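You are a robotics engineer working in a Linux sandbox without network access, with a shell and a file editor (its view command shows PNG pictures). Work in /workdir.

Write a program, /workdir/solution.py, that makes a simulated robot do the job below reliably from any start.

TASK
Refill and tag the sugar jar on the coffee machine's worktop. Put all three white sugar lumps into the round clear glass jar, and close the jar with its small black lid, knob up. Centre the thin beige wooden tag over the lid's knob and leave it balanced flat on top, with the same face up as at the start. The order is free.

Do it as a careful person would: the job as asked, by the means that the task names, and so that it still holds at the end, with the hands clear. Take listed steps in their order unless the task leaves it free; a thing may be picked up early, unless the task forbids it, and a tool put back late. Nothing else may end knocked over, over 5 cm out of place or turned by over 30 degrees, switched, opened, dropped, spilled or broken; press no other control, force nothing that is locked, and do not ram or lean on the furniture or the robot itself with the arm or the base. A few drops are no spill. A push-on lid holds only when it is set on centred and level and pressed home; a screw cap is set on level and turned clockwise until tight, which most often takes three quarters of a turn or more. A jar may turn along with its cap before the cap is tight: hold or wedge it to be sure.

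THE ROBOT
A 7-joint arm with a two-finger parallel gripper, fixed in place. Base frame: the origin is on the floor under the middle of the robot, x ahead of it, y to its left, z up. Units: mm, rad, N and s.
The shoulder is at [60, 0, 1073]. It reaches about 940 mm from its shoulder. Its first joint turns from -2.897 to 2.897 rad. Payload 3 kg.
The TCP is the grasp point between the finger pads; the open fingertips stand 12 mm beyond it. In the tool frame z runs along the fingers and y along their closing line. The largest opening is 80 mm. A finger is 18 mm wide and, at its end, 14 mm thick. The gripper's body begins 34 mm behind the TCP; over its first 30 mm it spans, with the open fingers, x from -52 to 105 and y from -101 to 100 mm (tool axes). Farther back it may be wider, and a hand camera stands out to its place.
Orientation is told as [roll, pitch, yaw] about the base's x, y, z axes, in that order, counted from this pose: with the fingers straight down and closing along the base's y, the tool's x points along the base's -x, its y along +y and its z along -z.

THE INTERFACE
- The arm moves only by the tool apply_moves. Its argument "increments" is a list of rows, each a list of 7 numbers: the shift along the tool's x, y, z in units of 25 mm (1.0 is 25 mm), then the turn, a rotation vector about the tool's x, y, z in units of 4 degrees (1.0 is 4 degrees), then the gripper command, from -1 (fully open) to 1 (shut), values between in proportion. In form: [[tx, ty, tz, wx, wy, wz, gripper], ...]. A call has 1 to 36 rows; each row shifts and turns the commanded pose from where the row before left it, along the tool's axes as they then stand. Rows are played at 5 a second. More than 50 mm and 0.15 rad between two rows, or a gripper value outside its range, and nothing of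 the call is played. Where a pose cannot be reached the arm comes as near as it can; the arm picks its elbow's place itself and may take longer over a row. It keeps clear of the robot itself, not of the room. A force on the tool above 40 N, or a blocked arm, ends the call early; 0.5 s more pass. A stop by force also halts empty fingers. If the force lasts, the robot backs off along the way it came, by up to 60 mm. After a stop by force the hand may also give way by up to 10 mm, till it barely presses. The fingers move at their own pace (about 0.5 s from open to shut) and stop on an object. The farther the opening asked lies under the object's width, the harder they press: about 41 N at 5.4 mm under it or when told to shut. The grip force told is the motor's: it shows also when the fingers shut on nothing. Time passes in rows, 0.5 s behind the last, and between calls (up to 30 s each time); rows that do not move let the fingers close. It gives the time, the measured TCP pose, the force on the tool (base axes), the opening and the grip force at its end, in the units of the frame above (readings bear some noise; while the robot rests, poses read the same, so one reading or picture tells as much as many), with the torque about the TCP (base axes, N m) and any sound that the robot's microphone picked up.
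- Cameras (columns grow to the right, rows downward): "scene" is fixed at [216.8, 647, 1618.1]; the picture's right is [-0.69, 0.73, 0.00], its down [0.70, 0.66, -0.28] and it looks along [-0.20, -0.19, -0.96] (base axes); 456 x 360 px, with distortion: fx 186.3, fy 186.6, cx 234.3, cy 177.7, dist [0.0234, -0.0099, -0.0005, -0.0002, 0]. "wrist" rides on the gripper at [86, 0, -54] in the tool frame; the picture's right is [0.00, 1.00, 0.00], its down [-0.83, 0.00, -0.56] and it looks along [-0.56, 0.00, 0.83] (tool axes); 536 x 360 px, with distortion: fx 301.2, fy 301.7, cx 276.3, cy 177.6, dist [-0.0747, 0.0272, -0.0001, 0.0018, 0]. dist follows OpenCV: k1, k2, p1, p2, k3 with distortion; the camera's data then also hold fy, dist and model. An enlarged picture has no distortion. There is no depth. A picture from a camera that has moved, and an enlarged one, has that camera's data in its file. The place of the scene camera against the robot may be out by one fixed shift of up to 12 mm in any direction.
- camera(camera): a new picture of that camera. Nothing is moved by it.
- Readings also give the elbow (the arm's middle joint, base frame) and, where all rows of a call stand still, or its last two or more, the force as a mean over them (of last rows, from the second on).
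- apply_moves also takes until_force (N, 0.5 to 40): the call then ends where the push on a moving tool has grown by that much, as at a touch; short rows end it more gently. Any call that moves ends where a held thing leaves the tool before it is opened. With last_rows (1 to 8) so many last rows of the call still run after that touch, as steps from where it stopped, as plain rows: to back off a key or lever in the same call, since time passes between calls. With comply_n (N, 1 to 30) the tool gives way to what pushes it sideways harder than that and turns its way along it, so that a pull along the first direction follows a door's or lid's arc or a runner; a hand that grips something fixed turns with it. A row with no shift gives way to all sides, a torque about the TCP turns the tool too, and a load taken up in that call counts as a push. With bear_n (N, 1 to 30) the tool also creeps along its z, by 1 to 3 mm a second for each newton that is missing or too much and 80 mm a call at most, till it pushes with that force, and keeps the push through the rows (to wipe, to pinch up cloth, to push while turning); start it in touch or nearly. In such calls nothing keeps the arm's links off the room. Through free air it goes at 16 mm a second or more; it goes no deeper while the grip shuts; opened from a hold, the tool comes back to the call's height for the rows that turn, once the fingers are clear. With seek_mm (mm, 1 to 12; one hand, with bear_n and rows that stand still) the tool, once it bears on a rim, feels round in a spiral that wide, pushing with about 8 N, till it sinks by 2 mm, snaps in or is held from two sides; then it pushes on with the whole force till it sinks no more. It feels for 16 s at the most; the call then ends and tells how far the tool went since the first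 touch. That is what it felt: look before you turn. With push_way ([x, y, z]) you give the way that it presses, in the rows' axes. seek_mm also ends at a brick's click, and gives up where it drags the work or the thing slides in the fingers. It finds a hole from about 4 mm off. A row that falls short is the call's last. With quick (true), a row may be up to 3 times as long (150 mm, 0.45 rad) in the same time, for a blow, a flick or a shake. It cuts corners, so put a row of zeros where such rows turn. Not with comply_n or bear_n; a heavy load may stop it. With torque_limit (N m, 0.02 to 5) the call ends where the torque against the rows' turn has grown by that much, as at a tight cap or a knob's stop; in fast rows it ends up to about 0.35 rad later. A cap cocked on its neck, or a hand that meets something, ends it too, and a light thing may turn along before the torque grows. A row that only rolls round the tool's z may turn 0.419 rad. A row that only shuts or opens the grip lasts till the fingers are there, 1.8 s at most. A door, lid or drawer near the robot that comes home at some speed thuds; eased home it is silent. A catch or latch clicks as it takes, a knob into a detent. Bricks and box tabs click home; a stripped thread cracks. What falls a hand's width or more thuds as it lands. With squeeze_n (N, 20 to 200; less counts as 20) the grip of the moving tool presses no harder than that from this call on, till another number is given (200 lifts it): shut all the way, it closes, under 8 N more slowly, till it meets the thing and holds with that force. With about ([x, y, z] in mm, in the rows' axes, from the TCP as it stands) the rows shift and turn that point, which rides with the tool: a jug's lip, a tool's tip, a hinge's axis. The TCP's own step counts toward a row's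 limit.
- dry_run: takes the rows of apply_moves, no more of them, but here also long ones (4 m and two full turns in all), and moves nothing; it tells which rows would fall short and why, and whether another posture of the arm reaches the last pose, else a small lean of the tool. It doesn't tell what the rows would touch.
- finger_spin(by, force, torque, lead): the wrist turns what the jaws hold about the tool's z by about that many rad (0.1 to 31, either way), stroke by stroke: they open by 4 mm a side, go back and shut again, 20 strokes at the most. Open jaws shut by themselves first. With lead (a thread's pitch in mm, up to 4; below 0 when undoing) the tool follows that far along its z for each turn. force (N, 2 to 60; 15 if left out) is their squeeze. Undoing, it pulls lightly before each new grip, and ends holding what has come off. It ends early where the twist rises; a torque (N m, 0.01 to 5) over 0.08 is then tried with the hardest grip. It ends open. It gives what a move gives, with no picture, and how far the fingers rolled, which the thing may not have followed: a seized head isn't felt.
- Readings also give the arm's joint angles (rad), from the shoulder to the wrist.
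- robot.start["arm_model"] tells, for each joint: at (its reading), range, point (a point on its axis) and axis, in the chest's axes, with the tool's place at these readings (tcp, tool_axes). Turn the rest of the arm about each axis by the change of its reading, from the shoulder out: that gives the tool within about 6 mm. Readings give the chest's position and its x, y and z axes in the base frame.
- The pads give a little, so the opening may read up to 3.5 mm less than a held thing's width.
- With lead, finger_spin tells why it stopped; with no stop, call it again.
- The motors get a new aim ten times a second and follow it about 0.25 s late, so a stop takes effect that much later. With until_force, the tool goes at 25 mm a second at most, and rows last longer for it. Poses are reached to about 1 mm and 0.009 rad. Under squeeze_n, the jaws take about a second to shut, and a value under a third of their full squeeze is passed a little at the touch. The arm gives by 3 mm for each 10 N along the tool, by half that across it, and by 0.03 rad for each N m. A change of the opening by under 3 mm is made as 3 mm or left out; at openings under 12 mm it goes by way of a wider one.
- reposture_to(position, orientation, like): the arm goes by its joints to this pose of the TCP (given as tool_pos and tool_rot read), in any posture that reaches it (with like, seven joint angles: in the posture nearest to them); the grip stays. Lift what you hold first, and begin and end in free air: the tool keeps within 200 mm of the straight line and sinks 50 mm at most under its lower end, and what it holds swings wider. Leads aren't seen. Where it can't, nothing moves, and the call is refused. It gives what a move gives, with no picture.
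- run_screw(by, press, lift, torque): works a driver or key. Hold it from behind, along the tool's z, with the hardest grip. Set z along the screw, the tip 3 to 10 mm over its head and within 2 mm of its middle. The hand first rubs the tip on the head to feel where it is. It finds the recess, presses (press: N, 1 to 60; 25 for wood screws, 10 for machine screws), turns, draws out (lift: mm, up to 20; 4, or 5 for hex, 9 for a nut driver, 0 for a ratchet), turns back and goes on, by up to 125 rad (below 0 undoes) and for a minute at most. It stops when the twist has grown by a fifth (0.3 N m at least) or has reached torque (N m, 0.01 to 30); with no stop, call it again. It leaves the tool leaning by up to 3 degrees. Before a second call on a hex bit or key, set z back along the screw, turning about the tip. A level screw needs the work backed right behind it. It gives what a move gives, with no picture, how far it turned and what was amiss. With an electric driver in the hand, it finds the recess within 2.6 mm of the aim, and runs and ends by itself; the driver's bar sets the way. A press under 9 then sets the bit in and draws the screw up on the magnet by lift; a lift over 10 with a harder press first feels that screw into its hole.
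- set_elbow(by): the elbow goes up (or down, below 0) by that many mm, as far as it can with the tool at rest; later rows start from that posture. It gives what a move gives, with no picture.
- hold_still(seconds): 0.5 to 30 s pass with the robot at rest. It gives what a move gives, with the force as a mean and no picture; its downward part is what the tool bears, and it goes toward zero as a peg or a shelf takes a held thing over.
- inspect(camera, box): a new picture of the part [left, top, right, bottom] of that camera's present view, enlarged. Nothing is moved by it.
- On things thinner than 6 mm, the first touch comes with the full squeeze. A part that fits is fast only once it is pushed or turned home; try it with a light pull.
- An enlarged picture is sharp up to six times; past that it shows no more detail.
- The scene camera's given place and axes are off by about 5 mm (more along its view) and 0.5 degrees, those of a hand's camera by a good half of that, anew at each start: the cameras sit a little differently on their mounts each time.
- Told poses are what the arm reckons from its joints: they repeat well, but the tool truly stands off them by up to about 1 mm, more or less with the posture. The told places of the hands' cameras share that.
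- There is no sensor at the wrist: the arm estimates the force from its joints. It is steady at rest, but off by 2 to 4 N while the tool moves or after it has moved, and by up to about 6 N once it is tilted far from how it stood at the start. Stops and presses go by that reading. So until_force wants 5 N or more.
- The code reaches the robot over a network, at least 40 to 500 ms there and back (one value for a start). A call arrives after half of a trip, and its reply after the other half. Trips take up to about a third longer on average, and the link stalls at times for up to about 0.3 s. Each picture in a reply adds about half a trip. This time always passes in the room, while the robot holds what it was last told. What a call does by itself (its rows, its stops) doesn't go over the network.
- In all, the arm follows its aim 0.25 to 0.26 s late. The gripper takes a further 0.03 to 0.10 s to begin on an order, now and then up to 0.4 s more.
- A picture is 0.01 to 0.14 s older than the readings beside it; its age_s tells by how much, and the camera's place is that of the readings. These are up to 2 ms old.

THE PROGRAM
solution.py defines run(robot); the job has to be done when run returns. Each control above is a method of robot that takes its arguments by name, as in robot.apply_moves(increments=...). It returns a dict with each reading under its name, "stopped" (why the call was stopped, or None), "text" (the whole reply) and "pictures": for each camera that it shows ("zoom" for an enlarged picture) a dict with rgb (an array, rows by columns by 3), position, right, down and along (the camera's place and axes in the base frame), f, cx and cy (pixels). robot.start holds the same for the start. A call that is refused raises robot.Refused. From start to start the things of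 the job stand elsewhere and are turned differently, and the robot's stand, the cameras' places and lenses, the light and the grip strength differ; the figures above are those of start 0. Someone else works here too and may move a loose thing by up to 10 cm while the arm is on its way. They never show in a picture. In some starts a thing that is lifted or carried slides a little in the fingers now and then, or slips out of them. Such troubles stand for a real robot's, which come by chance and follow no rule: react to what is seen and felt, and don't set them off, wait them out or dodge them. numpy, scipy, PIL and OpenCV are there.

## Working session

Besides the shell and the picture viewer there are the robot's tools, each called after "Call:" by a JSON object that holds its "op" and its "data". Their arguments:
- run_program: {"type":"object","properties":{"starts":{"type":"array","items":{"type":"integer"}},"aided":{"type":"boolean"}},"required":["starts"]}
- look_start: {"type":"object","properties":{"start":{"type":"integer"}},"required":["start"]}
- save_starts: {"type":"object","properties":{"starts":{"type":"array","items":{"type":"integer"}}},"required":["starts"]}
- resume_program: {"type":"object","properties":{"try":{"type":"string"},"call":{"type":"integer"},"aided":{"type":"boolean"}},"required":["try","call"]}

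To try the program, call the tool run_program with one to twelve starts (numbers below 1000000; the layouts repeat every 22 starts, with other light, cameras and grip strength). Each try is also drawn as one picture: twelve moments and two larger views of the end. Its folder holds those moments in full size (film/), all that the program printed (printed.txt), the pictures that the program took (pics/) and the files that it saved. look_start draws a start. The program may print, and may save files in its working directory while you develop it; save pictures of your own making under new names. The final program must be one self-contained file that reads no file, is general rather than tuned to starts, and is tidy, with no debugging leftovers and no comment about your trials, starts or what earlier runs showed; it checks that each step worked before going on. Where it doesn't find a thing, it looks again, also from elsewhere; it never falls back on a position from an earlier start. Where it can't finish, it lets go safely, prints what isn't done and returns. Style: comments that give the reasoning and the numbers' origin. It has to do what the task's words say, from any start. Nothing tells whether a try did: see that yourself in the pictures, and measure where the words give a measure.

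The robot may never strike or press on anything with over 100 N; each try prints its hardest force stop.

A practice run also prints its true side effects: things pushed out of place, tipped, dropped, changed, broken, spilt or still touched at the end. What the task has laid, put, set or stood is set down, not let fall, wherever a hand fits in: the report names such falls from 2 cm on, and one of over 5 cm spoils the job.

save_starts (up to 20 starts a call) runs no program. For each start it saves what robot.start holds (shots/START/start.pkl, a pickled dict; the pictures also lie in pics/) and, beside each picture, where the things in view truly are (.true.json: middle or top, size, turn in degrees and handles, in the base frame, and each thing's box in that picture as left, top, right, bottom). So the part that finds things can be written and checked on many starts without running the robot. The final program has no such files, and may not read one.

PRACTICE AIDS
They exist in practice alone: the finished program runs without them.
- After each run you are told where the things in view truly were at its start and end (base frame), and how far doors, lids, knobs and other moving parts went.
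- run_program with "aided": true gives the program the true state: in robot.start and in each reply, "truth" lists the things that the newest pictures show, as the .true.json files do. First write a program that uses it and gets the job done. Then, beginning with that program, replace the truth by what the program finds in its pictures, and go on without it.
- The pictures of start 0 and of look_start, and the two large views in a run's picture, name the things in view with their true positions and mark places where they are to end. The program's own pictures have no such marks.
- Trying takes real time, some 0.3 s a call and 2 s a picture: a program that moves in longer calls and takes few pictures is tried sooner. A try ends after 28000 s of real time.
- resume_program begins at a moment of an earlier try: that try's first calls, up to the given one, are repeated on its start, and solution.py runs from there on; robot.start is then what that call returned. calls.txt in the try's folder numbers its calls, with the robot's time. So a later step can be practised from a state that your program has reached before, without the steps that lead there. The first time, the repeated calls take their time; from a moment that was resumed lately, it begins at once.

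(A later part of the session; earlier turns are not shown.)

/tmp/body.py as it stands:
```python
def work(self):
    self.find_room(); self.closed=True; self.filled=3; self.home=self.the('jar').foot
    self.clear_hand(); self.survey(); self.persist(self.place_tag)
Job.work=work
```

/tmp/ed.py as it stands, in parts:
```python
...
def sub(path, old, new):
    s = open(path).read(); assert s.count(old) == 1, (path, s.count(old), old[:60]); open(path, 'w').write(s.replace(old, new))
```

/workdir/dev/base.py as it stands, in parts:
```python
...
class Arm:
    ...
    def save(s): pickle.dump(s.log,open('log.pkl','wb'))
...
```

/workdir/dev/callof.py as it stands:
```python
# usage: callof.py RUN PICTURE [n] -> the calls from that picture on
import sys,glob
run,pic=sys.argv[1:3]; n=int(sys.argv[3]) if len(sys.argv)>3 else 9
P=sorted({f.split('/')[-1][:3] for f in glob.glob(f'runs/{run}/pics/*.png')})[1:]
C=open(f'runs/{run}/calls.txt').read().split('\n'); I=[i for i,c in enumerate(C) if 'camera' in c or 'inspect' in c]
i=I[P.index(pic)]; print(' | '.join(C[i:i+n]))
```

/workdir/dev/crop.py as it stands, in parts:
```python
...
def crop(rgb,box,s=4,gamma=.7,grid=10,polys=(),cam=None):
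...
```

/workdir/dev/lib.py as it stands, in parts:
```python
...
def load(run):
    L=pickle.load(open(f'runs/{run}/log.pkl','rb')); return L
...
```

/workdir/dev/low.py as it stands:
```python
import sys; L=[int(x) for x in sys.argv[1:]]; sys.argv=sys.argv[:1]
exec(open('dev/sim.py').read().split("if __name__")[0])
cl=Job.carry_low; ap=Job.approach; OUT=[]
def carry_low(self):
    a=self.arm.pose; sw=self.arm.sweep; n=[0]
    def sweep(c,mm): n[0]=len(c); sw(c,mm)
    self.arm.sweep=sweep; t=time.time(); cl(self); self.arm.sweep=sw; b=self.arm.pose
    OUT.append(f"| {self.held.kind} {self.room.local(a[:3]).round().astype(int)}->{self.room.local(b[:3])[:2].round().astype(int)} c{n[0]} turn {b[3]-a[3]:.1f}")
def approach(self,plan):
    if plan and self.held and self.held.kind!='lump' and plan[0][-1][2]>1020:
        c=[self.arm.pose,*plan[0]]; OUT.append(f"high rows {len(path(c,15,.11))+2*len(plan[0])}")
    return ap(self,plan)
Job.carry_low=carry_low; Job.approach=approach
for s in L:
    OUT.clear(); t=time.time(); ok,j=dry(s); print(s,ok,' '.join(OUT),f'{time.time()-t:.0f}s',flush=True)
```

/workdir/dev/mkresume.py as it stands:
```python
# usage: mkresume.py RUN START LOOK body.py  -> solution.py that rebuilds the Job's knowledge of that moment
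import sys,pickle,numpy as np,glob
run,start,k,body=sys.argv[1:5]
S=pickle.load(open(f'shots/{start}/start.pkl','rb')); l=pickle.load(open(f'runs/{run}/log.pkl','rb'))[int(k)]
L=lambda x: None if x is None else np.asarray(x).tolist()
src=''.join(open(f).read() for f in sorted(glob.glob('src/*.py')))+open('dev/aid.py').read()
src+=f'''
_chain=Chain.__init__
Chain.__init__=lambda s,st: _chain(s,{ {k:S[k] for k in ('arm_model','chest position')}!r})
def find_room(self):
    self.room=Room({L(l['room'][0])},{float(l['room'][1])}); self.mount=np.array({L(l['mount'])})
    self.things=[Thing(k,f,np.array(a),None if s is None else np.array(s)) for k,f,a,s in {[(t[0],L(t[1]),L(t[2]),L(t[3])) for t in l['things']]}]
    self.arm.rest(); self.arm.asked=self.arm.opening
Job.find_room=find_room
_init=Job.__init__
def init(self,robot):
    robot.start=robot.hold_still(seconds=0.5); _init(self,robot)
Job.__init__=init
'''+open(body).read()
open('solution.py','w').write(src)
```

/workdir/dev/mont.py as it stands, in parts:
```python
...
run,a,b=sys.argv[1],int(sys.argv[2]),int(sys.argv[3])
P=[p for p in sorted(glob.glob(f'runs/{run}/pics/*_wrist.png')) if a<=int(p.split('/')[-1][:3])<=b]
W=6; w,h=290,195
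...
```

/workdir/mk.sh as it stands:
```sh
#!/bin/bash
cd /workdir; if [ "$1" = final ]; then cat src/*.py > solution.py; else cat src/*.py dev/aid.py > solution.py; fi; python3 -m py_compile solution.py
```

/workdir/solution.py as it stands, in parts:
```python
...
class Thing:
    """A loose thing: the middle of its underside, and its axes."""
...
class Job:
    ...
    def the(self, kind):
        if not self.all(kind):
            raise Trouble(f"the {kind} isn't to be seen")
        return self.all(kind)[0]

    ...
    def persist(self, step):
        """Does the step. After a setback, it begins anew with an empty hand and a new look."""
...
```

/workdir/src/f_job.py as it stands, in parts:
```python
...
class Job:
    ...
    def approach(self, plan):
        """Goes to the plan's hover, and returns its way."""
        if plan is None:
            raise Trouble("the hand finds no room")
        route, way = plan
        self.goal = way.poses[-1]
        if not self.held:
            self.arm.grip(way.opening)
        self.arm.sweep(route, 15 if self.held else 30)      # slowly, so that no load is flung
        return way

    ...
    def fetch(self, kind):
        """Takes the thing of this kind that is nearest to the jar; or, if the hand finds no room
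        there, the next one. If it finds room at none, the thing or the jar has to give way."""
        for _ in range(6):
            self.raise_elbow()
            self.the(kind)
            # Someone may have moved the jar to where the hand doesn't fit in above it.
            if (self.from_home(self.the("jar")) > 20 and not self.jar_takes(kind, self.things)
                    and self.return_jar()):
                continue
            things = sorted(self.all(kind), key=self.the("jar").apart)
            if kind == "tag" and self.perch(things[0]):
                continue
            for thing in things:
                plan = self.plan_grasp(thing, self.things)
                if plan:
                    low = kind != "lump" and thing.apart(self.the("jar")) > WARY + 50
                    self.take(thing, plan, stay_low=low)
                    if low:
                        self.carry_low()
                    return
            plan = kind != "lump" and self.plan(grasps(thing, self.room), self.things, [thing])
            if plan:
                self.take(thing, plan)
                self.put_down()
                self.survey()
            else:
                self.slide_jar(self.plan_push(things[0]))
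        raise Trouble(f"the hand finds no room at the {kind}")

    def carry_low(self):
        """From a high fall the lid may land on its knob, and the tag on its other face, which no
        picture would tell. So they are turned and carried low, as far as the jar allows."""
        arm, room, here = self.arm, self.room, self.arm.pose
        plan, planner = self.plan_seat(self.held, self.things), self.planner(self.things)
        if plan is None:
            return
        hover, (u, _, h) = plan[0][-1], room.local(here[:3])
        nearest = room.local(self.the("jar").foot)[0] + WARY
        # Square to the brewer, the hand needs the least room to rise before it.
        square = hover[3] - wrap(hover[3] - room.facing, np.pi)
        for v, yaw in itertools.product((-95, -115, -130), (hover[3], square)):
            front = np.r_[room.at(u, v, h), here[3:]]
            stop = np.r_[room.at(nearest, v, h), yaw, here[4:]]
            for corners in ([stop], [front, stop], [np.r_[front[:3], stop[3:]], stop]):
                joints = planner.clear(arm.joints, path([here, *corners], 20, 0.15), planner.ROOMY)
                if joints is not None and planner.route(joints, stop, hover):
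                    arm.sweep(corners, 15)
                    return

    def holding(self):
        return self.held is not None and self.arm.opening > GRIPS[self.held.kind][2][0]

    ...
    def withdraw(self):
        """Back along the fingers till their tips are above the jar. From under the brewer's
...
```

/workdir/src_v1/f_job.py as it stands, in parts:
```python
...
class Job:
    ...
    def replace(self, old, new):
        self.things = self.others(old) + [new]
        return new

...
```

```bash
cd /workdir && python3 - <<'E'
exec(open('/tmp/ed.py').read())
sub('src/f_job.py','''                    if low:
                        self.carry_low()
''','''                    if low and not self.carry_low():
                        self.withdraw()
''')
sub('src/f_job.py','''        picture would tell. So they are turned and carried low, as far as the jar allows."""
''','''        picture would tell. So they are turned and carried low, as far as the jar allows.
        Returns whether there was a way to."""
''')
sub('src/f_job.py','''        if plan is None:
            return
        hover, (u, _, h)''','''        if plan is None:
            return False
        hover, (u, _, h)''')
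sub('src/f_job.py','''                    arm.sweep(corners, 15)
                    return

''','''                    arm.sweep(corners, 15)
                    return True
        return False

''')
s=open('dev/low.py').read().replace("t=time.time(); cl(self);","t=time.time(); res=cl(self);").replace('''turn {b[3]-a[3]:.1f}")''','''turn {b[3]-a[3]:.1f}"); return res''')
open('dev/low.py','w').write(s)
E
./mk.sh final; python3 dev/sim.py 6; cat dev/mc.py; nproc
```

```text
6 5 L[-36,0] >[-68,0] L[5,0] >[-68,0] push[-73,-9] PUSH [-173.  100.] PUSH [-173.  100.] L/[90,17] >[0,0] push[-73,0] PUSH [-235.   81.] PUSH [-235.   81.] lid/[150,0] >[-68,0] RE tag/[-66,0] >[128,0] deep[128,0] >[-68,0] end h 365 39s
import sys; A=sys.argv[1:]; sys.argv=sys.argv[:1]; __name__='x'
exec(open('dev/sim.py').read())
def rim(t):
    if t.kind=='jar': return t.placed(circle(JAR_R,2))
    if t.kind=='lid': return t.placed(circle(LID_R,2))
    x,y,_=t.size/2; return t.placed(box_skin((-x,x),(-y,y),(2,2.1),8))
def free(room,t,T,gap):
    p=rim(t)
    return room.inset(p).min()>(gap-5) and room.distance(p).min()>gap and all(o.distance(p).min()>gap and t.distance(o.foot+UP*2)>0 for o in T)
def scenario(s,mode,kind,rng):
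    """displace one thing; lumps are gone when lid or tag are concerned"""
    if mode=='lean':
        def move(room,T): T[:]=[t for t in T if t.kind!='lump']
        def late(room,j):
            c=j.the('coaster'); j.things=j.others(j.the('tag'))
            while True:
                a=turn(UP*(room.yaw+rng.uniform(-np.pi-.5,-1.2)))[:,0]; r=rng.uniform(20,100)
                yaw=np.arctan2(a[1],a[0])+rng.normal()*0.7
                t=Thing('tag',c.foot+a*r,turn(UP*yaw)); far=((t.placed(t.corners())-c.foot)@a).max()
                if r<55: t.foot[2]+=8
                elif c.distance(rim(t)).min()<0:
                    s=8/(far-55); t=t.changed(UP*s*(far-r),np.cross(UP,a)*s)
                if room.inset(rim(t)).min()>0 and room.distance(rim(t)).min()>1: break
            j.things.append(t); move.info=f'r {r:.0f} bearing {np.degrees(wrap(np.arctan2(a[1],a[0])-room.yaw)):.0f} skew {np.degrees(wrap(yaw-np.arctan2(a[1],a[0]),np.pi)):.0f} tilt {np.degrees(t.tilt):.0f}'
        move.late=late; move.info=''; return move
    def move(room,T):
        jar=[t for t in T if t.kind=='jar'][0]
        if kind in('lid','tag'): T[:]=[t for t in T if t.kind!='lump']
        c=[t for t in T if t.kind==kind]; t=c[rng.integers(len(c))]; T.remove(t)
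        if kind=='lump' and s==6: T[:]=[t for t in T if t.kind!='lump']
        for _ in range(999):
            a=turn(UP*rng.uniform(0,7))[:,0]
            if mode=='moved': n=t.changed(a*rng.uniform(40,100)); gap=10
            else: n=Thing(kind,jar.foot+a*rng.uniform(55,150),turn(UP*rng.uniform(0,7))); gap=1
            n.foot[2]=room.top
            if free(room,n,T,gap): break
        else: n=t
        T.append(n); move.info=f'{kind} at {room.local(n.foot)[:2].round()} yaw {np.degrees(wrap(n.yaw-room.yaw,np.pi)):.0f} jar {room.local(jar.foot)[:2].round()} base {room.local(np.array([60,0,915.]))[:2].round()}'
    return move
if A:
  for case in A[2:]:
    mode,kind=case.split(':'); bad=n=0; t0=time.time()
    for k in range(*map(int,A[1].split(','))):
        s=k%22
        mv=scenario(s,mode,kind,np.random.default_rng(k))
        if A[0]=='direct': Job.plan_push=lambda *a: (_ for _ in ()).throw(Trouble('needs room'))
        import io,contextlib; f=io.StringIO()
        with contextlib.redirect_stdout(f): ok,j=dry(s,mv,verbose=True)
        n+=1; bad+=not ok
        if not ok or 'PUSH' in f.getvalue() or 'draw' in f.getvalue(): print('  ',k,mv.info,'|',f.getvalue().strip()[-90:],flush=True)
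    print(case,bad,'of',n,f'{time.time()-t0:.0f}s',flush=True)
2
```

```bash
cd /workdir && (timeout 560 python3 dev/mc.py all 0,66 moved:tag > /tmp/mc1.txt 2>&1 &) ; timeout 560 python3 dev/mc.py all 0,44 moved:lid > /tmp/mc2.txt 2>&1; sleep 5; cut -c1-210 /tmp/mc1.txt /tmp/mc2.txt
```

```text
   10 tag at [228. -96.] yaw -10 jar [-176.  -96.] base [  92. -708.] |  5 lid[0,0] >[0,0] TAG[80,0] draw >[0,0] tag[0,0] >[120,0] deep[120,0] >[0,0] end h 365 2s
   12 tag at [143.  37.] yaw 51 jar [-209. -141.] base [  92. -657.] | >[0,0] RE TAG/[-50,29] draw >/[-45,29] tag[146,0] >[120,0] deep[120,0] >[0,0] end h 365 3s
   27 tag at [136.  30.] yaw -1 jar [-196. -122.] base [  92. -708.] | ,0] >[0,0] TAG[-91,29] draw >/[-45,29] tag[135,0] >[120,0] deep[120,0] >[0,0] end h 365 2s
   29 tag at [ 247. -100.] yaw -19 jar [-191.  -86.] base [ 143. -707.] |  5 lid[0,0] >[0,0] TAG[71,0] draw >[0,0] tag[0,0] >[120,0] deep[120,0] >[0,0] end h 365 2s
   49 tag at [ 65. -44.] yaw -1 jar [-196. -122.] base [  92. -708.] |  lid[0,0] >[0,0] TAG/[-91,0] draw >[0,0] tag[0,0] >[120,0] deep[120,0] >[0,0] end h 365 2s
   56 tag at [158.  63.] yaw 51 jar [-209. -141.] base [  92. -657.] |  >[0,0] RE TAG/[-28,-17] draw >[0,-17] tag[-11,0] >[115,0] deep[115,0] >[0,0] end h 365 2s
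   63 tag at [ 89. -41.] yaw 38 jar [-223.   28.] base [  93. -658.] | id[0,0] >[0,0] TAG/[-52,-6] draw >[0,-6] tag[0,0] >[115,0] deep[115,0] >[0,0] end h 365 2s
   65 tag at [176.  45.] yaw 71 jar [-181.    7.] base [  92. -607.] | ] >[-22,0] TAG/[-8,-23] draw >[0,-23] tag[-11,0] >[115,0] deep[115,0] >[22,0] end h 365 4s
moved:tag 0 of 66 140s
moved:lid 0 of 44 138s
```

```bash
cd /workdir && python3 - <<'E'
import pickle,numpy as np
l=pickle.load(open('runs/054_start173/log.pkl','rb'))[38]; h=l['held']
open('/tmp/body.py','w').write(f'''
def work(self):
    self.find_room(); self.arm.asked=0
    self.held=Thing("tag",{h[1].tolist()},np.array({h[2].tolist()})); self.closed=True; self.filled=3; self.home=self.the("jar").foot
    f=self.fetch
    def once(kind): self.fetch=f
    self.fetch=once
    self.persist(self.place_tag)
Job.work=work
''')
E
python3 dev/mkresume.py 054_start173 173 38 /tmp/body.py; python3 -m py_compile solution.py
```

```text
(no output)
```

Call:
{"op": "resume_program", "data": {"try": "050_start173", "call": 288}}

```text
start 173: the program ran to its end; ended at 553 s after 25 calls; force stops 0; side effects: none; picture: runs/056_start173/film.png
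truly, at the start (base frame, mm): sugar lump middle [389.0, 421.0, 921.0], turned -136.0 degrees; sugar lump jar middle [322.0, 708.0, 962.0], turned -93.0 degrees; sugar lump middle [396.0, 496.0, 921.0], turned -33.0 degrees; sugar jar lid middle [643.0, 346.0, 941.0], turned -45.0 degrees; wooden jar tag middle [485.0, 389.0, 917.0], turned -7.0 degrees; brewer pod lid middle [510.0, 581.0, 1190.0], turned to -0.0 degrees (shut 0.0, open 85.0)
truly, at the end (base frame, mm): sugar lump middle [322.0, 715.0, 951.0], turned -137.0 degrees; sugar lump jar middle [322.0, 708.0, 962.0], turned -93.0 degrees; sugar lump middle [323.0, 708.0, 927.0], turned -43.0 degrees; sugar lump middle [319.0, 710.0, 939.0], turned -45.0 degrees; sugar jar lid middle [322.0, 709.0, 1022.0], turned -51.0 degrees; wooden jar tag middle [323.0, 708.0, 1042.0], turned -157.0 degrees; brew button middle [453.0, 552.0, 1114.0], slid to -0.0 (shut 0.0, open 3.0); brewer pod lid middle [510.0, 581.0, 1190.0], turned to -0.0 degrees (shut 0.0, open 85.0); brewer cup size dial middle [585.0, 546.0, 1119.0], turned to 0.0 degrees (shut 0.0, open 90.0); pod coffee brewer middle [573.0, 643.0, 1043.0], turned -45.0 degrees
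truly, parts that move: brewer pod lid turns from 0 (shut) to 85 (open) degrees: -0 at the start, -0 to -0 on the way, -0 at the end; brewer cup size dial turns from 0 (shut) to 90 (open) degrees: 0 at the start, 0 to 0 on the way, 0 at the end; brew button slides from 0 (shut) to 3 (open) mm: -0 at the start, -0 to -0 on the way, -0 at the end
```

```bash
cd /workdir && ./mk.sh final && cp -r src src_v13 && awk 'length>100' solution.py | wc -l
```

```text
0
```

Call:
{"op": "run_program", "data": {"starts": [180,181,182,183,184,185,186,187,188,189,190,191]}}

```text
start 180: the program ran to its end; ended at 652 s after 335 calls; force stops 0; side effects: none; picture: runs/057_start180/film.png
truly, at the start (base frame, mm): sugar lump middle [583.0, 496.0, 921.0], turned -12.0 degrees; sugar lump jar middle [269.0, 595.0, 962.0], turned -173.0 degrees; sugar lump middle [426.0, 651.0, 921.0], turned 39.0 degrees; sugar lump middle [487.0, 424.0, 921.0], turned -154.0 degrees; sugar jar lid middle [679.0, 382.0, 941.0], turned -45.0 degrees; wooden jar tag middle [593.0, 322.0, 917.0], turned -28.0 degrees; brew button middle [489.0, 588.0, 1114.0], slid to -0.0 (shut 0.0, open 3.0); brewer pod lid middle [546.0, 616.0, 1190.0], turned to -0.0 degrees (shut 0.0, open 85.0)
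truly, at the end (base frame, mm): sugar lump middle [275.0, 586.0, 927.0], turned 59.0 degrees; sugar lump jar middle [270.0, 595.0, 962.0], turned -174.0 degrees; sugar lump middle [246.0, 601.0, 927.0], turned 142.0 degrees; sugar lump middle [262.0, 617.0, 929.0], turned 114.0 degrees; sugar jar lid middle [271.0, 596.0, 1022.0], turned -48.0 degrees; wooden jar tag middle [271.0, 595.0, 1042.0], turned -135.0 degrees; brew button middle [489.0, 588.0, 1114.0], slid to -0.0 (shut 0.0, open 3.0); brewer pod lid middle [546.0, 616.0, 1190.0], turned to -0.0 degrees (shut 0.0, open 85.0); brewer cup size dial middle [621.0, 581.0, 1119.0], turned to 0.0 degrees (shut 0.0, open 90.0); pod coffee brewer middle [608.0, 679.0, 1043.0], turned -45.0 degrees
truly, parts that move: brew button slides from 0 (shut) to 3 (open) mm: -0 at the start, -0 to -0 on the way, -0 at the end; brewer pod lid turns from 0 (shut) to 85 (open) degrees: -0 at the start, -0 to -0 on the way, -0 at the end; brewer cup size dial turns from 0 (shut) to 90 (open) degrees: 0 at the start, 0 to 0 on the way, 0 at the end
Setback: the arm stopped in row 14: the held thing left the tool; the commanded pose is now the measured one.
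Setback: the lid is no longer where it was.
Setback: the arm stopped in row 3: the held thing left the tool; the commanded pose is now the measured one.

start 181: the program ran to its end; ended at 455 s after 235 calls; force stops 0; side effects: none; picture: runs/057_start181/film.png
truly, at the start (base frame, mm): sugar lump middle [480.0, 377.0, 921.0], turned 99.0 degrees; sugar lump jar middle [270.0, 618.0, 962.0], turned -43.0 degrees; sugar lump middle [538.0, 368.0, 921.0], turned -172.0 degrees; sugar lump middle [423.0, 626.0, 921.0], turned 18.0 degrees; sugar jar lid middle [679.0, 382.0, 941.0], turned -45.0 degrees; wooden jar tag middle [573.0, 446.0, 917.0], turned -46.0 degrees; cork coaster middle [679.0, 382.0, 919.0], turned -45.0 degrees
truly, at the end (base frame, mm): sugar lump middle [270.0, 639.0, 929.0], turned 100.0 degrees; sugar lump jar middle [270.0, 618.0, 962.0], turned -43.0 degrees; sugar lump middle [286.0, 601.0, 929.0], turned -175.0 degrees; sugar lump middle [265.0, 618.0, 927.0], turned -140.0 degrees; sugar jar lid middle [271.0, 619.0, 1022.0], turned -45.0 degrees; wooden jar tag middle [270.0, 619.0, 1042.0], turned -135.0 degrees; brew button middle [489.0, 588.0, 1114.0], slid to -0.0 (shut 0.0, open 3.0); brewer pod lid middle [546.0, 616.0, 1190.0], turned to -0.0 degrees (shut 0.0, open 85.0); brewer cup size dial middle [621.0, 581.0, 1119.0], turned to 0.0 degrees (shut 0.0, open 90.0); pod coffee brewer middle [608.0, 679.0, 1043.0], turned -45.0 degrees
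truly, parts that move: brew button slides from 0 (shut) to 3 (open) mm: -0 at the start, -0 to -0 on the way, -0 at the end; brewer pod lid turns from 0 (shut) to 85 (open) degrees: -0 at the start, -0 to -0 on the way, -0 at the end; brewer cup size dial turns from 0 (shut) to 90 (open) degrees: 0 at the start, 0 to 0 on the way, 0 at the end; coffee corner cupboard right door turns from 0 (shut) to 100 (open) degrees: 0 at the start, 0 to 0 on the way, 0 at the end; range front left knob turns from 0 (shut) to 270 (open) degrees: 0 at the start, 0 to 0 on the way, 0 at the end; range back left knob turns from 0 (shut) to 270 (open) degrees: 0 at the start, 0 to 0 on the way, 0 at the end

start 182: the program ran to its end; ended at 591 s after 277 calls; force stops 0; side effects: none; picture: runs/057_start182/film.png
truly, at the start (base frame, mm): sugar lump middle [360.0, 315.0, 921.0], turned -40.0 degrees; sugar lump jar middle [621.0, 441.0, 962.0], turned 27.0 degrees; sugar lump middle [682.0, 385.0, 921.0], turned -135.0 degrees; sugar lump middle [519.0, 252.0, 921.0], turned -81.0 degrees; sugar jar lid middle [856.0, 64.0, 941.0], turned -45.0 degrees; wooden jar tag middle [687.0, 141.0, 917.0], turned -21.0 degrees; brew button middle [666.0, 270.0, 1114.0], slid to -0.0 (shut 0.0, open 3.0)
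truly, at the end (base frame, mm): sugar lump middle [575.0, 450.0, 927.0], turned 44.0 degrees; sugar lump jar middle [595.0, 465.0, 962.0], turned 32.0 degrees; sugar lump middle [616.0, 452.0, 927.0], turned -168.0 degrees; sugar lump middle [590.0, 462.0, 927.0], turned -119.0 degrees; sugar jar lid middle [598.0, 467.0, 1022.0], turned -75.0 degrees; wooden jar tag middle [598.0, 467.0, 1042.0], turned 45.0 degrees; brew button middle [666.0, 270.0, 1114.0], slid to -0.0 (shut 0.0, open 3.0); brewer pod lid middle [723.0, 298.0, 1190.0], turned to -0.0 degrees (shut 0.0, open 85.0); brewer cup size dial middle [797.0, 263.0, 1119.0], turned to 0.0 degrees (shut 0.0, open 90.0); pod coffee brewer middle [785.0, 361.0, 1043.0], turned -45.0 degrees
truly, parts that move: brew button slides from 0 (shut) to 3 (open) mm: -0 at the start, -0 to -0 on the way, -0 at the end; brewer pod lid turns from 0 (shut) to 85 (open) degrees: -0 at the start, -0 to -0 on the way, -0 at the end; brewer cup size dial turns from 0 (shut) to 90 (open) degrees: 0 at the start, 0 to 0 on the way, 0 at the end; coffee corner cupboard left door turns from 0 (shut) to 100 (open) degrees: 0 at the start, 0 to 0 on the way, 0 at the end; range front left knob turns from 0 (shut) to 270 (open) degrees: 0 at the start, 0 to 0 on the way, 0 at the end

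start 183: the program ran to its end; ended at 421 s after 235 calls; force stops 0; side effects: none; picture: runs/057_start183/film.png
truly, at the start (base frame, mm): sugar lump middle [341.0, 617.0, 921.0], turned -73.0 degrees; sugar lump jar middle [263.0, 675.0, 962.0], turned 24.0 degrees; sugar lump middle [531.0, 510.0, 921.0], turned 86.0 degrees; sugar lump middle [434.0, 532.0, 921.0], turned 94.0 degrees; sugar jar lid middle [643.0, 417.0, 941.0], turned -45.0 degrees; wooden jar tag middle [497.0, 332.0, 917.0], turned -64.0 degrees; brew button middle [453.0, 623.0, 1114.0], slid to -0.0 (shut 0.0, open 3.0)
truly, at the end (base frame, mm): sugar lump middle [250.0, 678.0, 927.0], turned -87.0 degrees; sugar lump jar middle [263.0, 674.0, 962.0], turned 25.0 degrees; sugar lump middle [259.0, 654.0, 927.0], turned 133.0 degrees; sugar lump middle [268.0, 674.0, 927.0], turned -107.0 degrees; sugar jar lid middle [262.0, 674.0, 1022.0], turned -45.0 degrees; wooden jar tag middle [261.0, 674.0, 1042.0], turned -135.0 degrees; brew button middle [453.0, 623.0, 1114.0], slid to -0.0 (shut 0.0, open 3.0); brewer pod lid middle [510.0, 652.0, 1190.0], turned to -0.0 degrees (shut 0.0, open 85.0); brewer cup size dial middle [585.0, 617.0, 1119.0], turned to 0.0 degrees (shut 0.0, open 90.0); pod coffee brewer middle [572.0, 714.0, 1043.0], turned -45.0 degrees
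truly, parts that move: brew button slides from 0 (shut) to 3 (open) mm: -0 at the start, -0 to -0 on the way, -0 at the end; brewer pod lid turns from 0 (shut) to 85 (open) degrees: -0 at the start, -0 to -0 on the way, -0 at the end; brewer cup size dial turns from 0 (shut) to 90 (open) degrees: 0 at the start, 0 to 0 on the way, 0 at the end

start 184: the program ran to its end; ended at 641 s after 335 calls; force stops 0; side effects: none; picture: runs/057_start184/film.png
truly, at the start (base frame, mm): sugar lump jar middle [231.0, 663.0, 962.0], turned 30.0 degrees; sugar lump middle [525.0, 471.0, 921.0], turned 112.0 degrees; sugar jar lid middle [502.0, 346.0, 941.0], turned -45.0 degrees; wooden jar tag middle [351.0, 381.0, 917.0], turned -150.0 degrees; brewer pod lid middle [369.0, 581.0, 1190.0], turned to -0.0 degrees (shut 0.0, open 85.0); brewer cup size dial middle [444.0, 546.0, 1119.0], turned to 0.0 degrees (shut 0.0, open 90.0); cork coaster middle [502.0, 346.0, 919.0], turned -45.0 degrees
truly, at the end (base frame, mm): sugar lump middle [253.0, 667.0, 927.0], turned -30.0 degrees; sugar lump jar middle [230.0, 662.0, 962.0], turned 31.0 degrees; sugar lump middle [204.0, 666.0, 927.0], turned -14.0 degrees; sugar lump middle [222.0, 647.0, 927.0], turned 55.0 degrees; sugar jar lid middle [231.0, 663.0, 1022.0], turned -109.0 degrees; wooden jar tag middle [230.0, 663.0, 1042.0], turned -23.0 degrees; brew button middle [312.0, 552.0, 1114.0], slid to -0.0 (shut 0.0, open 3.0); brewer pod lid middle [369.0, 581.0, 1190.0], turned to -0.0 degrees (shut 0.0, open 85.0); brewer cup size dial middle [444.0, 546.0, 1119.0], turned to 0.0 degrees (shut 0.0, open 90.0); pod coffee brewer middle [431.0, 643.0, 1043.0], turned -45.0 degrees
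truly, parts that move: brewer pod lid turns from 0 (shut) to 85 (open) degrees: -0 at the start, -0 to -0 on the way, -0 at the end; brewer cup size dial turns from 0 (shut) to 90 (open) degrees: 0 at the start, 0 to 0 on the way, 0 at the end; brew button slides from 0 (shut) to 3 (open) mm: -0 at the start, -0 to -0 on the way, -0 at the end; coffee corner cupboard left door turns from 0 (shut) to 100 (open) degrees: 0 at the start, 0 to 0 on the way, 0 at the end; range front left knob turns from 0 (shut) to 270 (open) degrees: 0 at the start, 0 to 0 on the way, 0 at the end; range back left knob turns from 0 (shut) to 270 (open) degrees: 0 at the start, 0 to 0 on the way, 0 at the end; coffee corner cupboard right door turns from 0 (shut) to 100 (open) degrees: 0 at the start, 0 to 0 on the way, 0 at the end
Setback: the tag is no longer where it was.
Setback: the arm stopped in row 4: the held thing left the tool; the commanded pose is now the measured one.

start 185: the program ran to its end; ended at 845 s after 443 calls; force stops 0; side effects: none; picture: runs/057_start185/film.png
truly, at the start (base frame, mm): sugar lump middle [418.0, 407.0, 921.0], turned -74.0 degrees; sugar lump jar middle [332.0, 750.0, 962.0], turned -150.0 degrees; sugar lump middle [388.0, 446.0, 921.0], turned -21.0 degrees; sugar lump middle [610.0, 477.0, 921.0], turned -177.0 degrees; sugar jar lid middle [679.0, 382.0, 941.0], turned -45.0 degrees; wooden jar tag middle [565.0, 337.0, 917.0], turned 103.0 degrees; brewer pod lid middle [546.0, 616.0, 1190.0], turned to -0.0 degrees (shut 0.0, open 85.0); brewer cup size dial middle [621.0, 581.0, 1119.0], turned to 0.0 degrees (shut 0.0, open 90.0); cork coaster middle [679.0, 382.0, 919.0], turned -45.0 degrees
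truly, at the end (base frame, mm): sugar lump middle [347.0, 758.0, 927.0], turned 46.0 degrees; sugar lump jar middle [332.0, 749.0, 962.0], turned -151.0 degrees; sugar lump middle [330.0, 748.0, 927.0], turned -53.0 degrees; sugar lump middle [330.0, 751.0, 939.0], turned -135.0 degrees; sugar jar lid middle [331.0, 749.0, 1022.0], turned -38.0 degrees; wooden jar tag middle [330.0, 747.0, 1042.0], turned 67.0 degrees; brew button middle [489.0, 588.0, 1114.0], slid to -0.0 (shut 0.0, open 3.0); brewer pod lid middle [546.0, 616.0, 1190.0], turned to -0.0 degrees (shut 0.0, open 85.0); brewer cup size dial middle [621.0, 581.0, 1119.0], turned to 0.0 degrees (shut 0.0, open 90.0); pod coffee brewer middle [608.0, 679.0, 1043.0], turned -45.0 degrees
truly, parts that move: brewer pod lid turns from 0 (shut) to 85 (open) degrees: -0 at the start, -0 to -0 on the way, -0 at the end; brewer cup size dial turns from 0 (shut) to 90 (open) degrees: 0 at the start, 0 to 0 on the way, 0 at the end; brew button slides from 0 (shut) to 3 (open) mm: -0 at the start, -0 to -0 on the way, -0 at the end; coffee corner cupboard left door turns from 0 (shut) to 100 (open) degrees: 0 at the start, 0 to 0 on the way, 0 at the end
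Setback: the arm stopped in row 12: the held thing left the tool; the commanded pose is now the measured one.
Setback: the hand finds no room.
Setback: the tag is no longer where it was.
Setback: the hand finds no room.

start 186: the program ran to its end; ended at 437 s after 236 calls; force stops 0; side effects: none; picture: runs/057_start186/film.png
truly, at the start (base frame, mm): sugar lump middle [373.0, 758.0, 921.0], turned 82.0 degrees; sugar lump jar middle [303.0, 622.0, 962.0], turned 174.0 degrees; sugar lump middle [405.0, 552.0, 921.0], turned -29.0 degrees; sugar lump middle [437.0, 450.0, 921.0], turned 68.0 degrees; sugar jar lid middle [679.0, 382.0, 941.0], turned -45.0 degrees; wooden jar tag middle [540.0, 316.0, 917.0], turned 125.0 degrees; brew button middle [489.0, 588.0, 1114.0], slid to -0.0 (shut 0.0, open 3.0); brewer pod lid middle [546.0, 616.0, 1190.0], turned to -0.0 degrees (shut 0.0, open 85.0); brewer cup size dial middle [621.0, 581.0, 1119.0], turned to 0.0 degrees (shut 0.0, open 90.0)
truly, at the end (base frame, mm): sugar lump middle [323.0, 634.0, 927.0], turned -111.0 degrees; sugar lump jar middle [303.0, 622.0, 962.0], turned 174.0 degrees; sugar lump middle [303.0, 630.0, 927.0], turned -111.0 degrees; sugar lump middle [312.0, 609.0, 927.0], turned 105.0 degrees; sugar jar lid middle [303.0, 621.0, 1022.0], turned -46.0 degrees; wooden jar tag middle [302.0, 621.0, 1042.0], turned 44.0 degrees; brew button middle [489.0, 588.0, 1114.0], slid to -0.0 (shut 0.0, open 3.0); brewer pod lid middle [546.0, 616.0, 1190.0], turned to -0.0 degrees (shut 0.0, open 85.0); brewer cup size dial middle [621.0, 581.0, 1119.0], turned to 0.0 degrees (shut 0.0, open 90.0); pod coffee brewer middle [608.0, 679.0, 1043.0], turned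 -45.0 degrees
truly, parts that move: brew button slides from 0 (shut) to 3 (open) mm: -0 at the start, -0 to -0 on the way, -0 at the end; brewer pod lid turns from 0 (shut) to 85 (open) degrees: -0 at the start, -0 to -0 on the way, -0 at the end; brewer cup size dial turns from 0 (shut) to 90 (open) degrees: 0 at the start, 0 to 0 on the way, 0 at the end; coffee corner cupboard left door turns from 0 (shut) to 100 (open) degrees: 0 at the start, 0 to 0 on the way, 0 at the end; range front left knob turns from 0 (shut) to 270 (open) degrees: 0 at the start, 0 to 0 on the way, 0 at the end; range back left knob turns from 0 (shut) to 270 (open) degrees: 0 at the start, 0 to 0 on the way, 0 at the end; coffee corner cupboard right door turns from 0 (shut) to 100 (open) degrees: 0 at the start, 0 to 0 on the way, 0 at the end

start 187: the program ran to its end; ended at 398 s after 231 calls; force stops 0; side effects: none; picture: runs/057_start187/film.png
truly, at the start (base frame, mm): sugar lump jar middle [360.0, 448.0, 962.0], turned 97.0 degrees; sugar lump middle [419.0, 670.0, 921.0], turned -136.0 degrees; sugar lump middle [231.0, 526.0, 921.0], turned 33.0 degrees; sugar jar lid middle [643.0, 346.0, 941.0], turned -45.0 degrees; wooden jar tag middle [513.0, 295.0, 917.0], turned -92.0 degrees; brew button middle [453.0, 552.0, 1114.0], slid to -0.0 (shut 0.0, open 3.0); brewer pod lid middle [510.0, 581.0, 1190.0], turned to -0.0 degrees (shut 0.0, open 85.0); brewer cup size dial middle [585.0, 546.0, 1119.0], turned to 0.0 degrees (shut 0.0, open 90.0); pod coffee brewer middle [573.0, 643.0, 1043.0], turned -45.0 degrees
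truly, at the end (base frame, mm): sugar lump middle [377.0, 429.0, 929.0], turned 147.0 degrees; sugar lump jar middle [359.0, 448.0, 962.0], turned 96.0 degrees; sugar lump middle [355.0, 456.0, 927.0], turned 45.0 degrees; sugar lump middle [349.0, 427.0, 927.0], turned -154.0 degrees; sugar jar lid middle [360.0, 448.0, 1022.0], turned -45.0 degrees; wooden jar tag middle [360.0, 447.0, 1042.0], turned -135.0 degrees; brew button middle [453.0, 552.0, 1114.0], slid to -0.0 (shut 0.0, open 3.0); brewer pod lid middle [510.0, 581.0, 1190.0], turned to -0.0 degrees (shut 0.0, open 85.0); brewer cup size dial middle [585.0, 546.0, 1119.0], turned to 0.0 degrees (shut 0.0, open 90.0); pod coffee brewer middle [573.0, 643.0, 1043.0], turned -45.0 degrees
truly, parts that move: brew button slides from 0 (shut) to 3 (open) mm: -0 at the start, -0 to -0 on the way, -0 at the end; brewer pod lid turns from 0 (shut) to 85 (open) degrees: -0 at the start, -0 to -0 on the way, -0 at the end; brewer cup size dial turns from 0 (shut) to 90 (open) degrees: 0 at the start, 0 to 0 on the way, 0 at the end; coffee corner cupboard left door turns from 0 (shut) to 100 (open) degrees: 0 at the start, 0 to 0 on the way, 0 at the end; coffee corner cupboard right door turns from 0 (shut) to 100 (open) degrees: 0 at the start, 0 to 0 on the way, 0 at the end

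start 188: the program ran to its end; ended at 401 s after 232 calls; force stops 0; side effects: none; picture: runs/057_start188/film.png
truly, at the start (base frame, mm): sugar lump middle [351.0, 623.0, 921.0], turned -31.0 degrees; sugar lump jar middle [212.0, 578.0, 962.0], turned -58.0 degrees; sugar lump middle [426.0, 335.0, 921.0], turned -37.0 degrees; sugar lump middle [409.0, 647.0, 921.0], turned -13.0 degrees; sugar jar lid middle [643.0, 346.0, 941.0], turned -45.0 degrees; wooden jar tag middle [546.0, 417.0, 917.0], turned -174.0 degrees; brew button middle [453.0, 552.0, 1114.0], slid to -0.0 (shut 0.0, open 3.0); brewer pod lid middle [510.0, 581.0, 1190.0], turned to -0.0 degrees (shut 0.0, open 85.0); pod coffee brewer middle [573.0, 643.0, 1043.0], turned -45.0 degrees
truly, at the end (base frame, mm): sugar lump middle [211.0, 585.0, 927.0], turned 48.0 degrees; sugar lump jar middle [212.0, 579.0, 962.0], turned -60.0 degrees; sugar lump middle [219.0, 565.0, 927.0], turned 136.0 degrees; sugar lump middle [194.0, 567.0, 929.0], turned -143.0 degrees; sugar jar lid middle [211.0, 580.0, 1022.0], turned -45.0 degrees; wooden jar tag middle [211.0, 579.0, 1042.0], turned -135.0 degrees; brew button middle [453.0, 552.0, 1114.0], slid to -0.0 (shut 0.0, open 3.0); brewer pod lid middle [510.0, 581.0, 1190.0], turned to -0.0 degrees (shut 0.0, open 85.0); brewer cup size dial middle [585.0, 546.0, 1119.0], turned to 0.0 degrees (shut 0.0, open 90.0); pod coffee brewer middle [573.0, 643.0, 1043.0], turned -45.0 degrees
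truly, parts that move: brew button slides from 0 (shut) to 3 (open) mm: -0 at the start, -0 to -0 on the way, -0 at the end; brewer pod lid turns from 0 (shut) to 85 (open) degrees: -0 at the start, -0 to -0 on the way, -0 at the end; brewer cup size dial turns from 0 (shut) to 90 (open) degrees: 0 at the start, 0 to 0 on the way, 0 at the end; coffee corner cupboard right door turns from 0 (shut) to 100 (open) degrees: 0 at the start, 0 to 0 on the way, 0 at the end

start 189: the program ran to its end; ended at 442 s after 240 calls; force stops 0; side effects: none; picture: runs/057_start189/film.png
truly, at the start (base frame, mm): sugar lump middle [356.0, 769.0, 921.0], turned 123.0 degrees; sugar lump jar middle [260.0, 618.0, 962.0], turned 110.0 degrees; sugar lump middle [424.0, 462.0, 921.0], turned -131.0 degrees; sugar lump middle [608.0, 512.0, 921.0], turned -148.0 degrees; sugar jar lid middle [608.0, 382.0, 941.0], turned -45.0 degrees; wooden jar tag middle [427.0, 345.0, 917.0], turned 117.0 degrees; brewer pod lid middle [475.0, 616.0, 1190.0], turned to -0.0 degrees (shut 0.0, open 85.0); brew button middle [418.0, 588.0, 1114.0], slid to -0.0 (shut 0.0, open 3.0)
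truly, at the end (base frame, mm): sugar lump middle [262.0, 619.0, 927.0], turned 143.0 degrees; sugar lump jar middle [260.0, 618.0, 962.0], turned 111.0 degrees; sugar lump middle [250.0, 594.0, 927.0], turned 159.0 degrees; sugar lump middle [237.0, 632.0, 931.0], turned 101.0 degrees; sugar jar lid middle [260.0, 619.0, 1022.0], turned -45.0 degrees; wooden jar tag middle [260.0, 618.0, 1042.0], turned 45.0 degrees; brew button middle [418.0, 588.0, 1114.0], slid to -0.0 (shut 0.0, open 3.0); brewer pod lid middle [475.0, 616.0, 1190.0], turned to -0.0 degrees (shut 0.0, open 85.0); brewer cup size dial middle [550.0, 581.0, 1119.0], turned to 0.0 degrees (shut 0.0, open 90.0); pod coffee brewer middle [537.0, 679.0, 1043.0], turned -45.0 degrees
truly, parts that move: brewer pod lid turns from 0 (shut) to 85 (open) degrees: -0 at the start, -0 to -0 on the way, -0 at the end; brew button slides from 0 (shut) to 3 (open) mm: -0 at the start, -0 to -0 on the way, -0 at the end; brewer cup size dial turns from 0 (shut) to 90 (open) degrees: 0 at the start, 0 to 0 on the way, 0 at the end; range front left knob turns from 0 (shut) to 270 (open) degrees: 0 at the start, 0 to 0 on the way, 0 at the end; range back left knob turns from 0 (shut) to 270 (open) degrees: 0 at the start, 0 to 0 on the way, 0 at the end; coffee corner cupboard right door turns from 0 (shut) to 100 (open) degrees: 0 at the start, 0 to 0 on the way, 0 at the end

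start 190: the program ran to its end; ended at 469 s after 235 calls; force stops 0; side effects: none; picture: runs/057_start190/film.png
truly, at the start (base frame, mm): sugar lump middle [183.0, 541.0, 921.0], turned 99.0 degrees; sugar lump jar middle [131.0, 616.0, 962.0], turned 21.0 degrees; sugar lump middle [247.0, 430.0, 921.0], turned 173.0 degrees; sugar lump middle [489.0, 258.0, 921.0], turned 141.0 degrees; sugar jar lid middle [573.0, 347.0, 941.0], turned -45.0 degrees; wooden jar tag middle [421.0, 374.0, 917.0], turned 164.0 degrees; brew button middle [383.0, 553.0, 1114.0], slid to -0.0 (shut 0.0, open 3.0); brewer pod lid middle [439.0, 581.0, 1190.0], turned to -0.0 degrees (shut 0.0, open 85.0); brewer cup size dial middle [514.0, 546.0, 1119.0], turned to 0.0 degrees (shut 0.0, open 90.0)
truly, at the end (base frame, mm): sugar lump middle [150.0, 600.0, 927.0], turned 134.0 degrees; sugar lump jar middle [131.0, 616.0, 962.0], turned 21.0 degrees; sugar lump middle [128.0, 615.0, 927.0], turned 138.0 degrees; sugar lump middle [149.0, 633.0, 929.0], turned 110.0 degrees; sugar jar lid middle [130.0, 615.0, 1022.0], turned -45.0 degrees; wooden jar tag middle [130.0, 615.0, 1042.0], turned 45.0 degrees; brew button middle [383.0, 553.0, 1114.0], slid to -0.0 (shut 0.0, open 3.0); brewer pod lid middle [439.0, 581.0, 1190.0], turned to -0.0 degrees (shut 0.0, open 85.0); brewer cup size dial middle [514.0, 546.0, 1119.0], turned to 0.0 degrees (shut 0.0, open 90.0); pod coffee brewer middle [502.0, 644.0, 1043.0], turned -45.0 degrees
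truly, parts that move: brew button slides from 0 (shut) to 3 (open) mm: -0 at the start, -0 to -0 on the way, -0 at the end; brewer pod lid turns from 0 (shut) to 85 (open) degrees: -0 at the start, -0 to -0 on the way, -0 at the end; brewer cup size dial turns from 0 (shut) to 90 (open) degrees: 0 at the start, 0 to 0 on the way, 0 at the end; coffee corner cupboard left door turns from 0 (shut) to 100 (open) degrees: 0 at the start, 0 to 0 on the way, 0 at the end; coffee corner cupboard right door turns from 0 (shut) to 100 (open) degrees: 0 at the start, 0 to 0 on the way, 0 at the end; range front left knob turns from 0 (shut) to 270 (open) degrees: 0 at the start, 0 to 0 on the way, 0 at the end; range back left knob turns from 0 (shut) to 270 (open) degrees: 0 at the start, 0 to 0 on the way, 0 at the end

start 191: the program ran to its end; ended at 425 s after 228 calls; force stops 0; side effects: none; picture: runs/057_start191/film.png
truly, at the start (base frame, mm): sugar lump middle [427.0, 597.0, 921.0], turned 139.0 degrees; sugar lump jar middle [374.0, 695.0, 962.0], turned 105.0 degrees; sugar lump middle [586.0, 421.0, 921.0], turned -175.0 degrees; sugar lump middle [591.0, 298.0, 921.0], turned -73.0 degrees; sugar jar lid middle [679.0, 382.0, 941.0], turned -45.0 degrees; wooden jar tag middle [502.0, 378.0, 917.0], turned -139.0 degrees; brew button middle [489.0, 588.0, 1114.0], slid to -0.0 (shut 0.0, open 3.0); brewer pod lid middle [546.0, 616.0, 1190.0], turned to -0.0 degrees (shut 0.0, open 85.0)
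truly, at the end (base frame, mm): sugar lump middle [375.0, 683.0, 929.0], turned 64.0 degrees; sugar lump jar middle [374.0, 694.0, 962.0], turned 104.0 degrees; sugar lump middle [376.0, 722.0, 929.0], turned -180.0 degrees; sugar lump middle [380.0, 719.0, 945.0], turned 129.0 degrees; sugar jar lid middle [374.0, 694.0, 1022.0], turned -86.0 degrees; wooden jar tag middle [374.0, 694.0, 1042.0], turned 0.0 degrees; brew button middle [489.0, 588.0, 1114.0], slid to -0.0 (shut 0.0, open 3.0); brewer pod lid middle [546.0, 616.0, 1190.0], turned to -0.0 degrees (shut 0.0, open 85.0); brewer cup size dial middle [621.0, 581.0, 1119.0], turned to 0.0 degrees (shut 0.0, open 90.0); pod coffee brewer middle [608.0, 679.0, 1043.0], turned -45.0 degrees
truly, parts that move: brew button slides from 0 (shut) to 3 (open) mm: -0 at the start, -0 to -0 on the way, -0 at the end; brewer pod lid turns from 0 (shut) to 85 (open) degrees: -0 at the start, -0 to -0 on the way, -0 at the end; brewer cup size dial turns from 0 (shut) to 90 (open) degrees: 0 at the start, 0 to 0 on the way, 0 at the end; coffee corner cupboard right door turns from 0 (shut) to 100 (open) degrees: 0 at the start, 0 to 0 on the way, 0 at the end; range back left knob turns from 0 (shut) to 270 (open) degrees: 0 at the start, 0 to 0 on the way, 0 at the end
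```

```bash
cd /workdir && python3 - <<'E'
from PIL import Image
import glob
W=Image.new('RGB',(4*400,3*270))
for i,s in enumerate(range(180,192)):
    im=Image.open(f'runs/057_start{s}/film.png'); w,h=im.size
    W.paste(im.crop((662,600,1258,1000)).resize((400,270)),(i%4*400,i//4*270))
W.save('/tmp/ends.png')
E
awk '{t=$2; if (t-p>8) print; p=t}' runs/057_start185/calls.txt | tr '\n' '|'; ls runs/057_start185/pics/*wrist.png | sed 's/.*\///;s/_wrist.png//' | tr '\n' ' '; cat dev/mont.py
```

```text
21 36.9 s apply_moves|98 189.9 s apply_moves|131 247.2 s apply_moves|248 462.7 s apply_moves|352 663.7 s apply_moves|379 720.7 s apply_moves|425 817.0 s apply_moves|000 004 009 014 019 024 029 036 048 055 066 073 087 091 101 113 125 132 141 146 150 155 159 164 170 186 190 195 199 206 217 223 230 234 241 256 268 274 292 296 308 312 316 321 327 333 338 342 346 352 367 379 385 402 407 418 422 426 431 437 449 458 464 479 483 489 495 import glob,sys
from PIL import Image, ImageDraw
run,a,b=sys.argv[1],int(sys.argv[2]),int(sys.argv[3])
P=[p for p in sorted(glob.glob(f'runs/{run}/pics/*_wrist.png')) if a<=int(p.split('/')[-1][:3])<=b]
W=6; w,h=290,195
im=Image.new('RGB',(W*w,((len(P)+W-1)//W)*h))
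for i,p in enumerate(P):
    t=Image.open(p).convert('RGB').resize((w,h)); ImageDraw.Draw(t).text((3,3),p.split('/')[-1][:3],fill=(0,255,0)); im.paste(t,(i%W*w,i//W*h))
im.save('/tmp/m.png'); print(len(P))
```

View /tmp/ends.png

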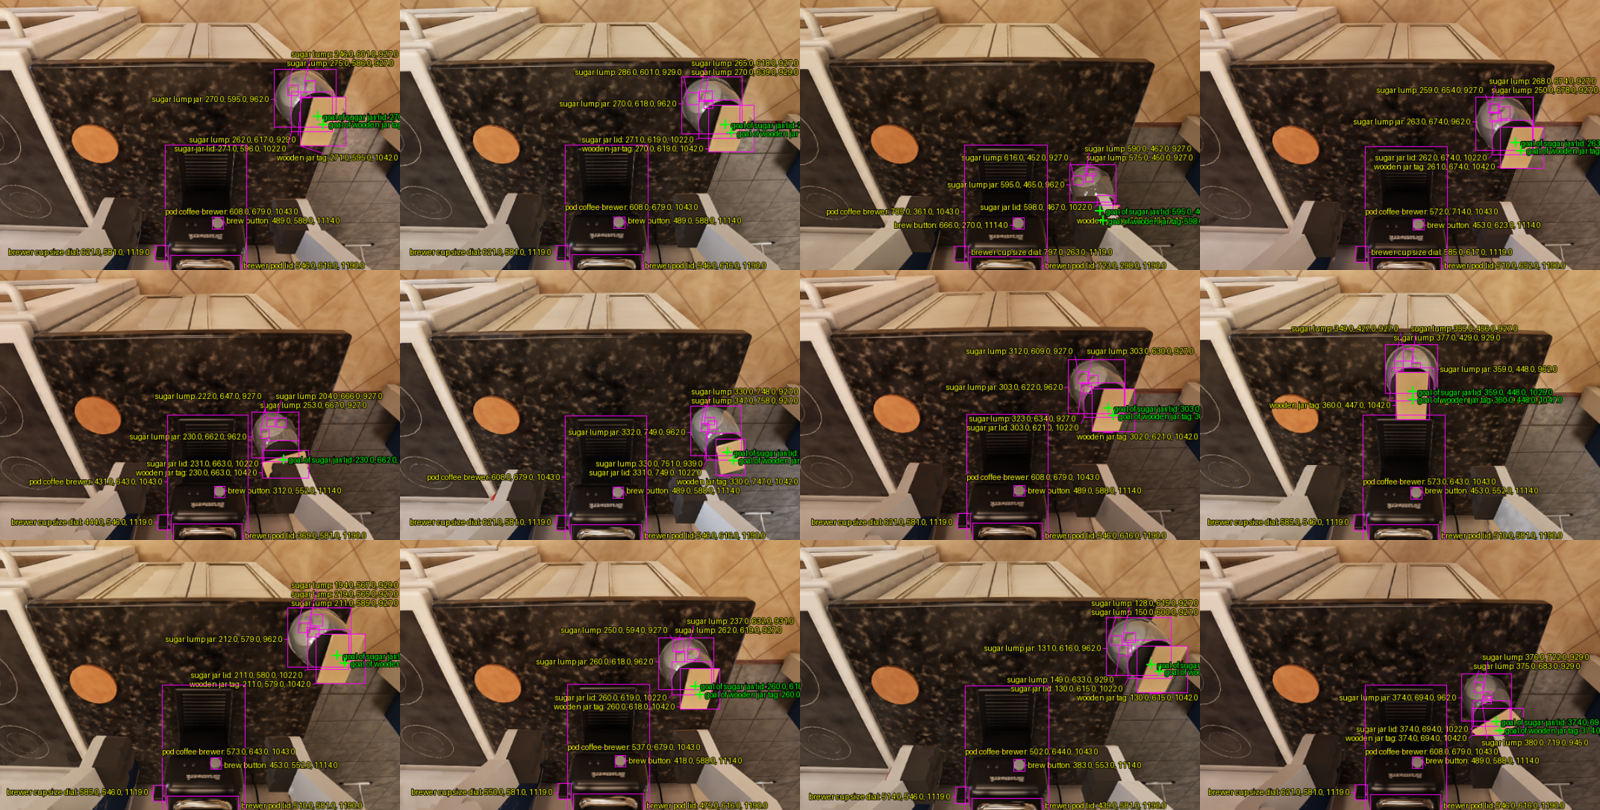

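```bash
cd /workdir && python3 dev/mont.py 057_start185 164 495; for p in 241 256 268 274 292 296 308 402 407; do python3 dev/callof.py 057_start185 $p 2; done
```

```text
44
204 374.9 s camera | 205 376.2 s apply_moves
218 397.8 s camera | 219 401.2 s apply_moves
229 420.8 s camera | 230 426.2 s apply_moves
235 430.9 s camera | 236 432.2 s apply_moves
251 466.1 s camera | 252 467.9 s hold_still
255 475.8 s camera | 256 481.4 s apply_moves
266 502.4 s camera | 267 502.8 s dry_run
355 667.4 s camera | 356 669.4 s hold_still
359 676.6 s camera | 360 682.2 s apply_moves
```

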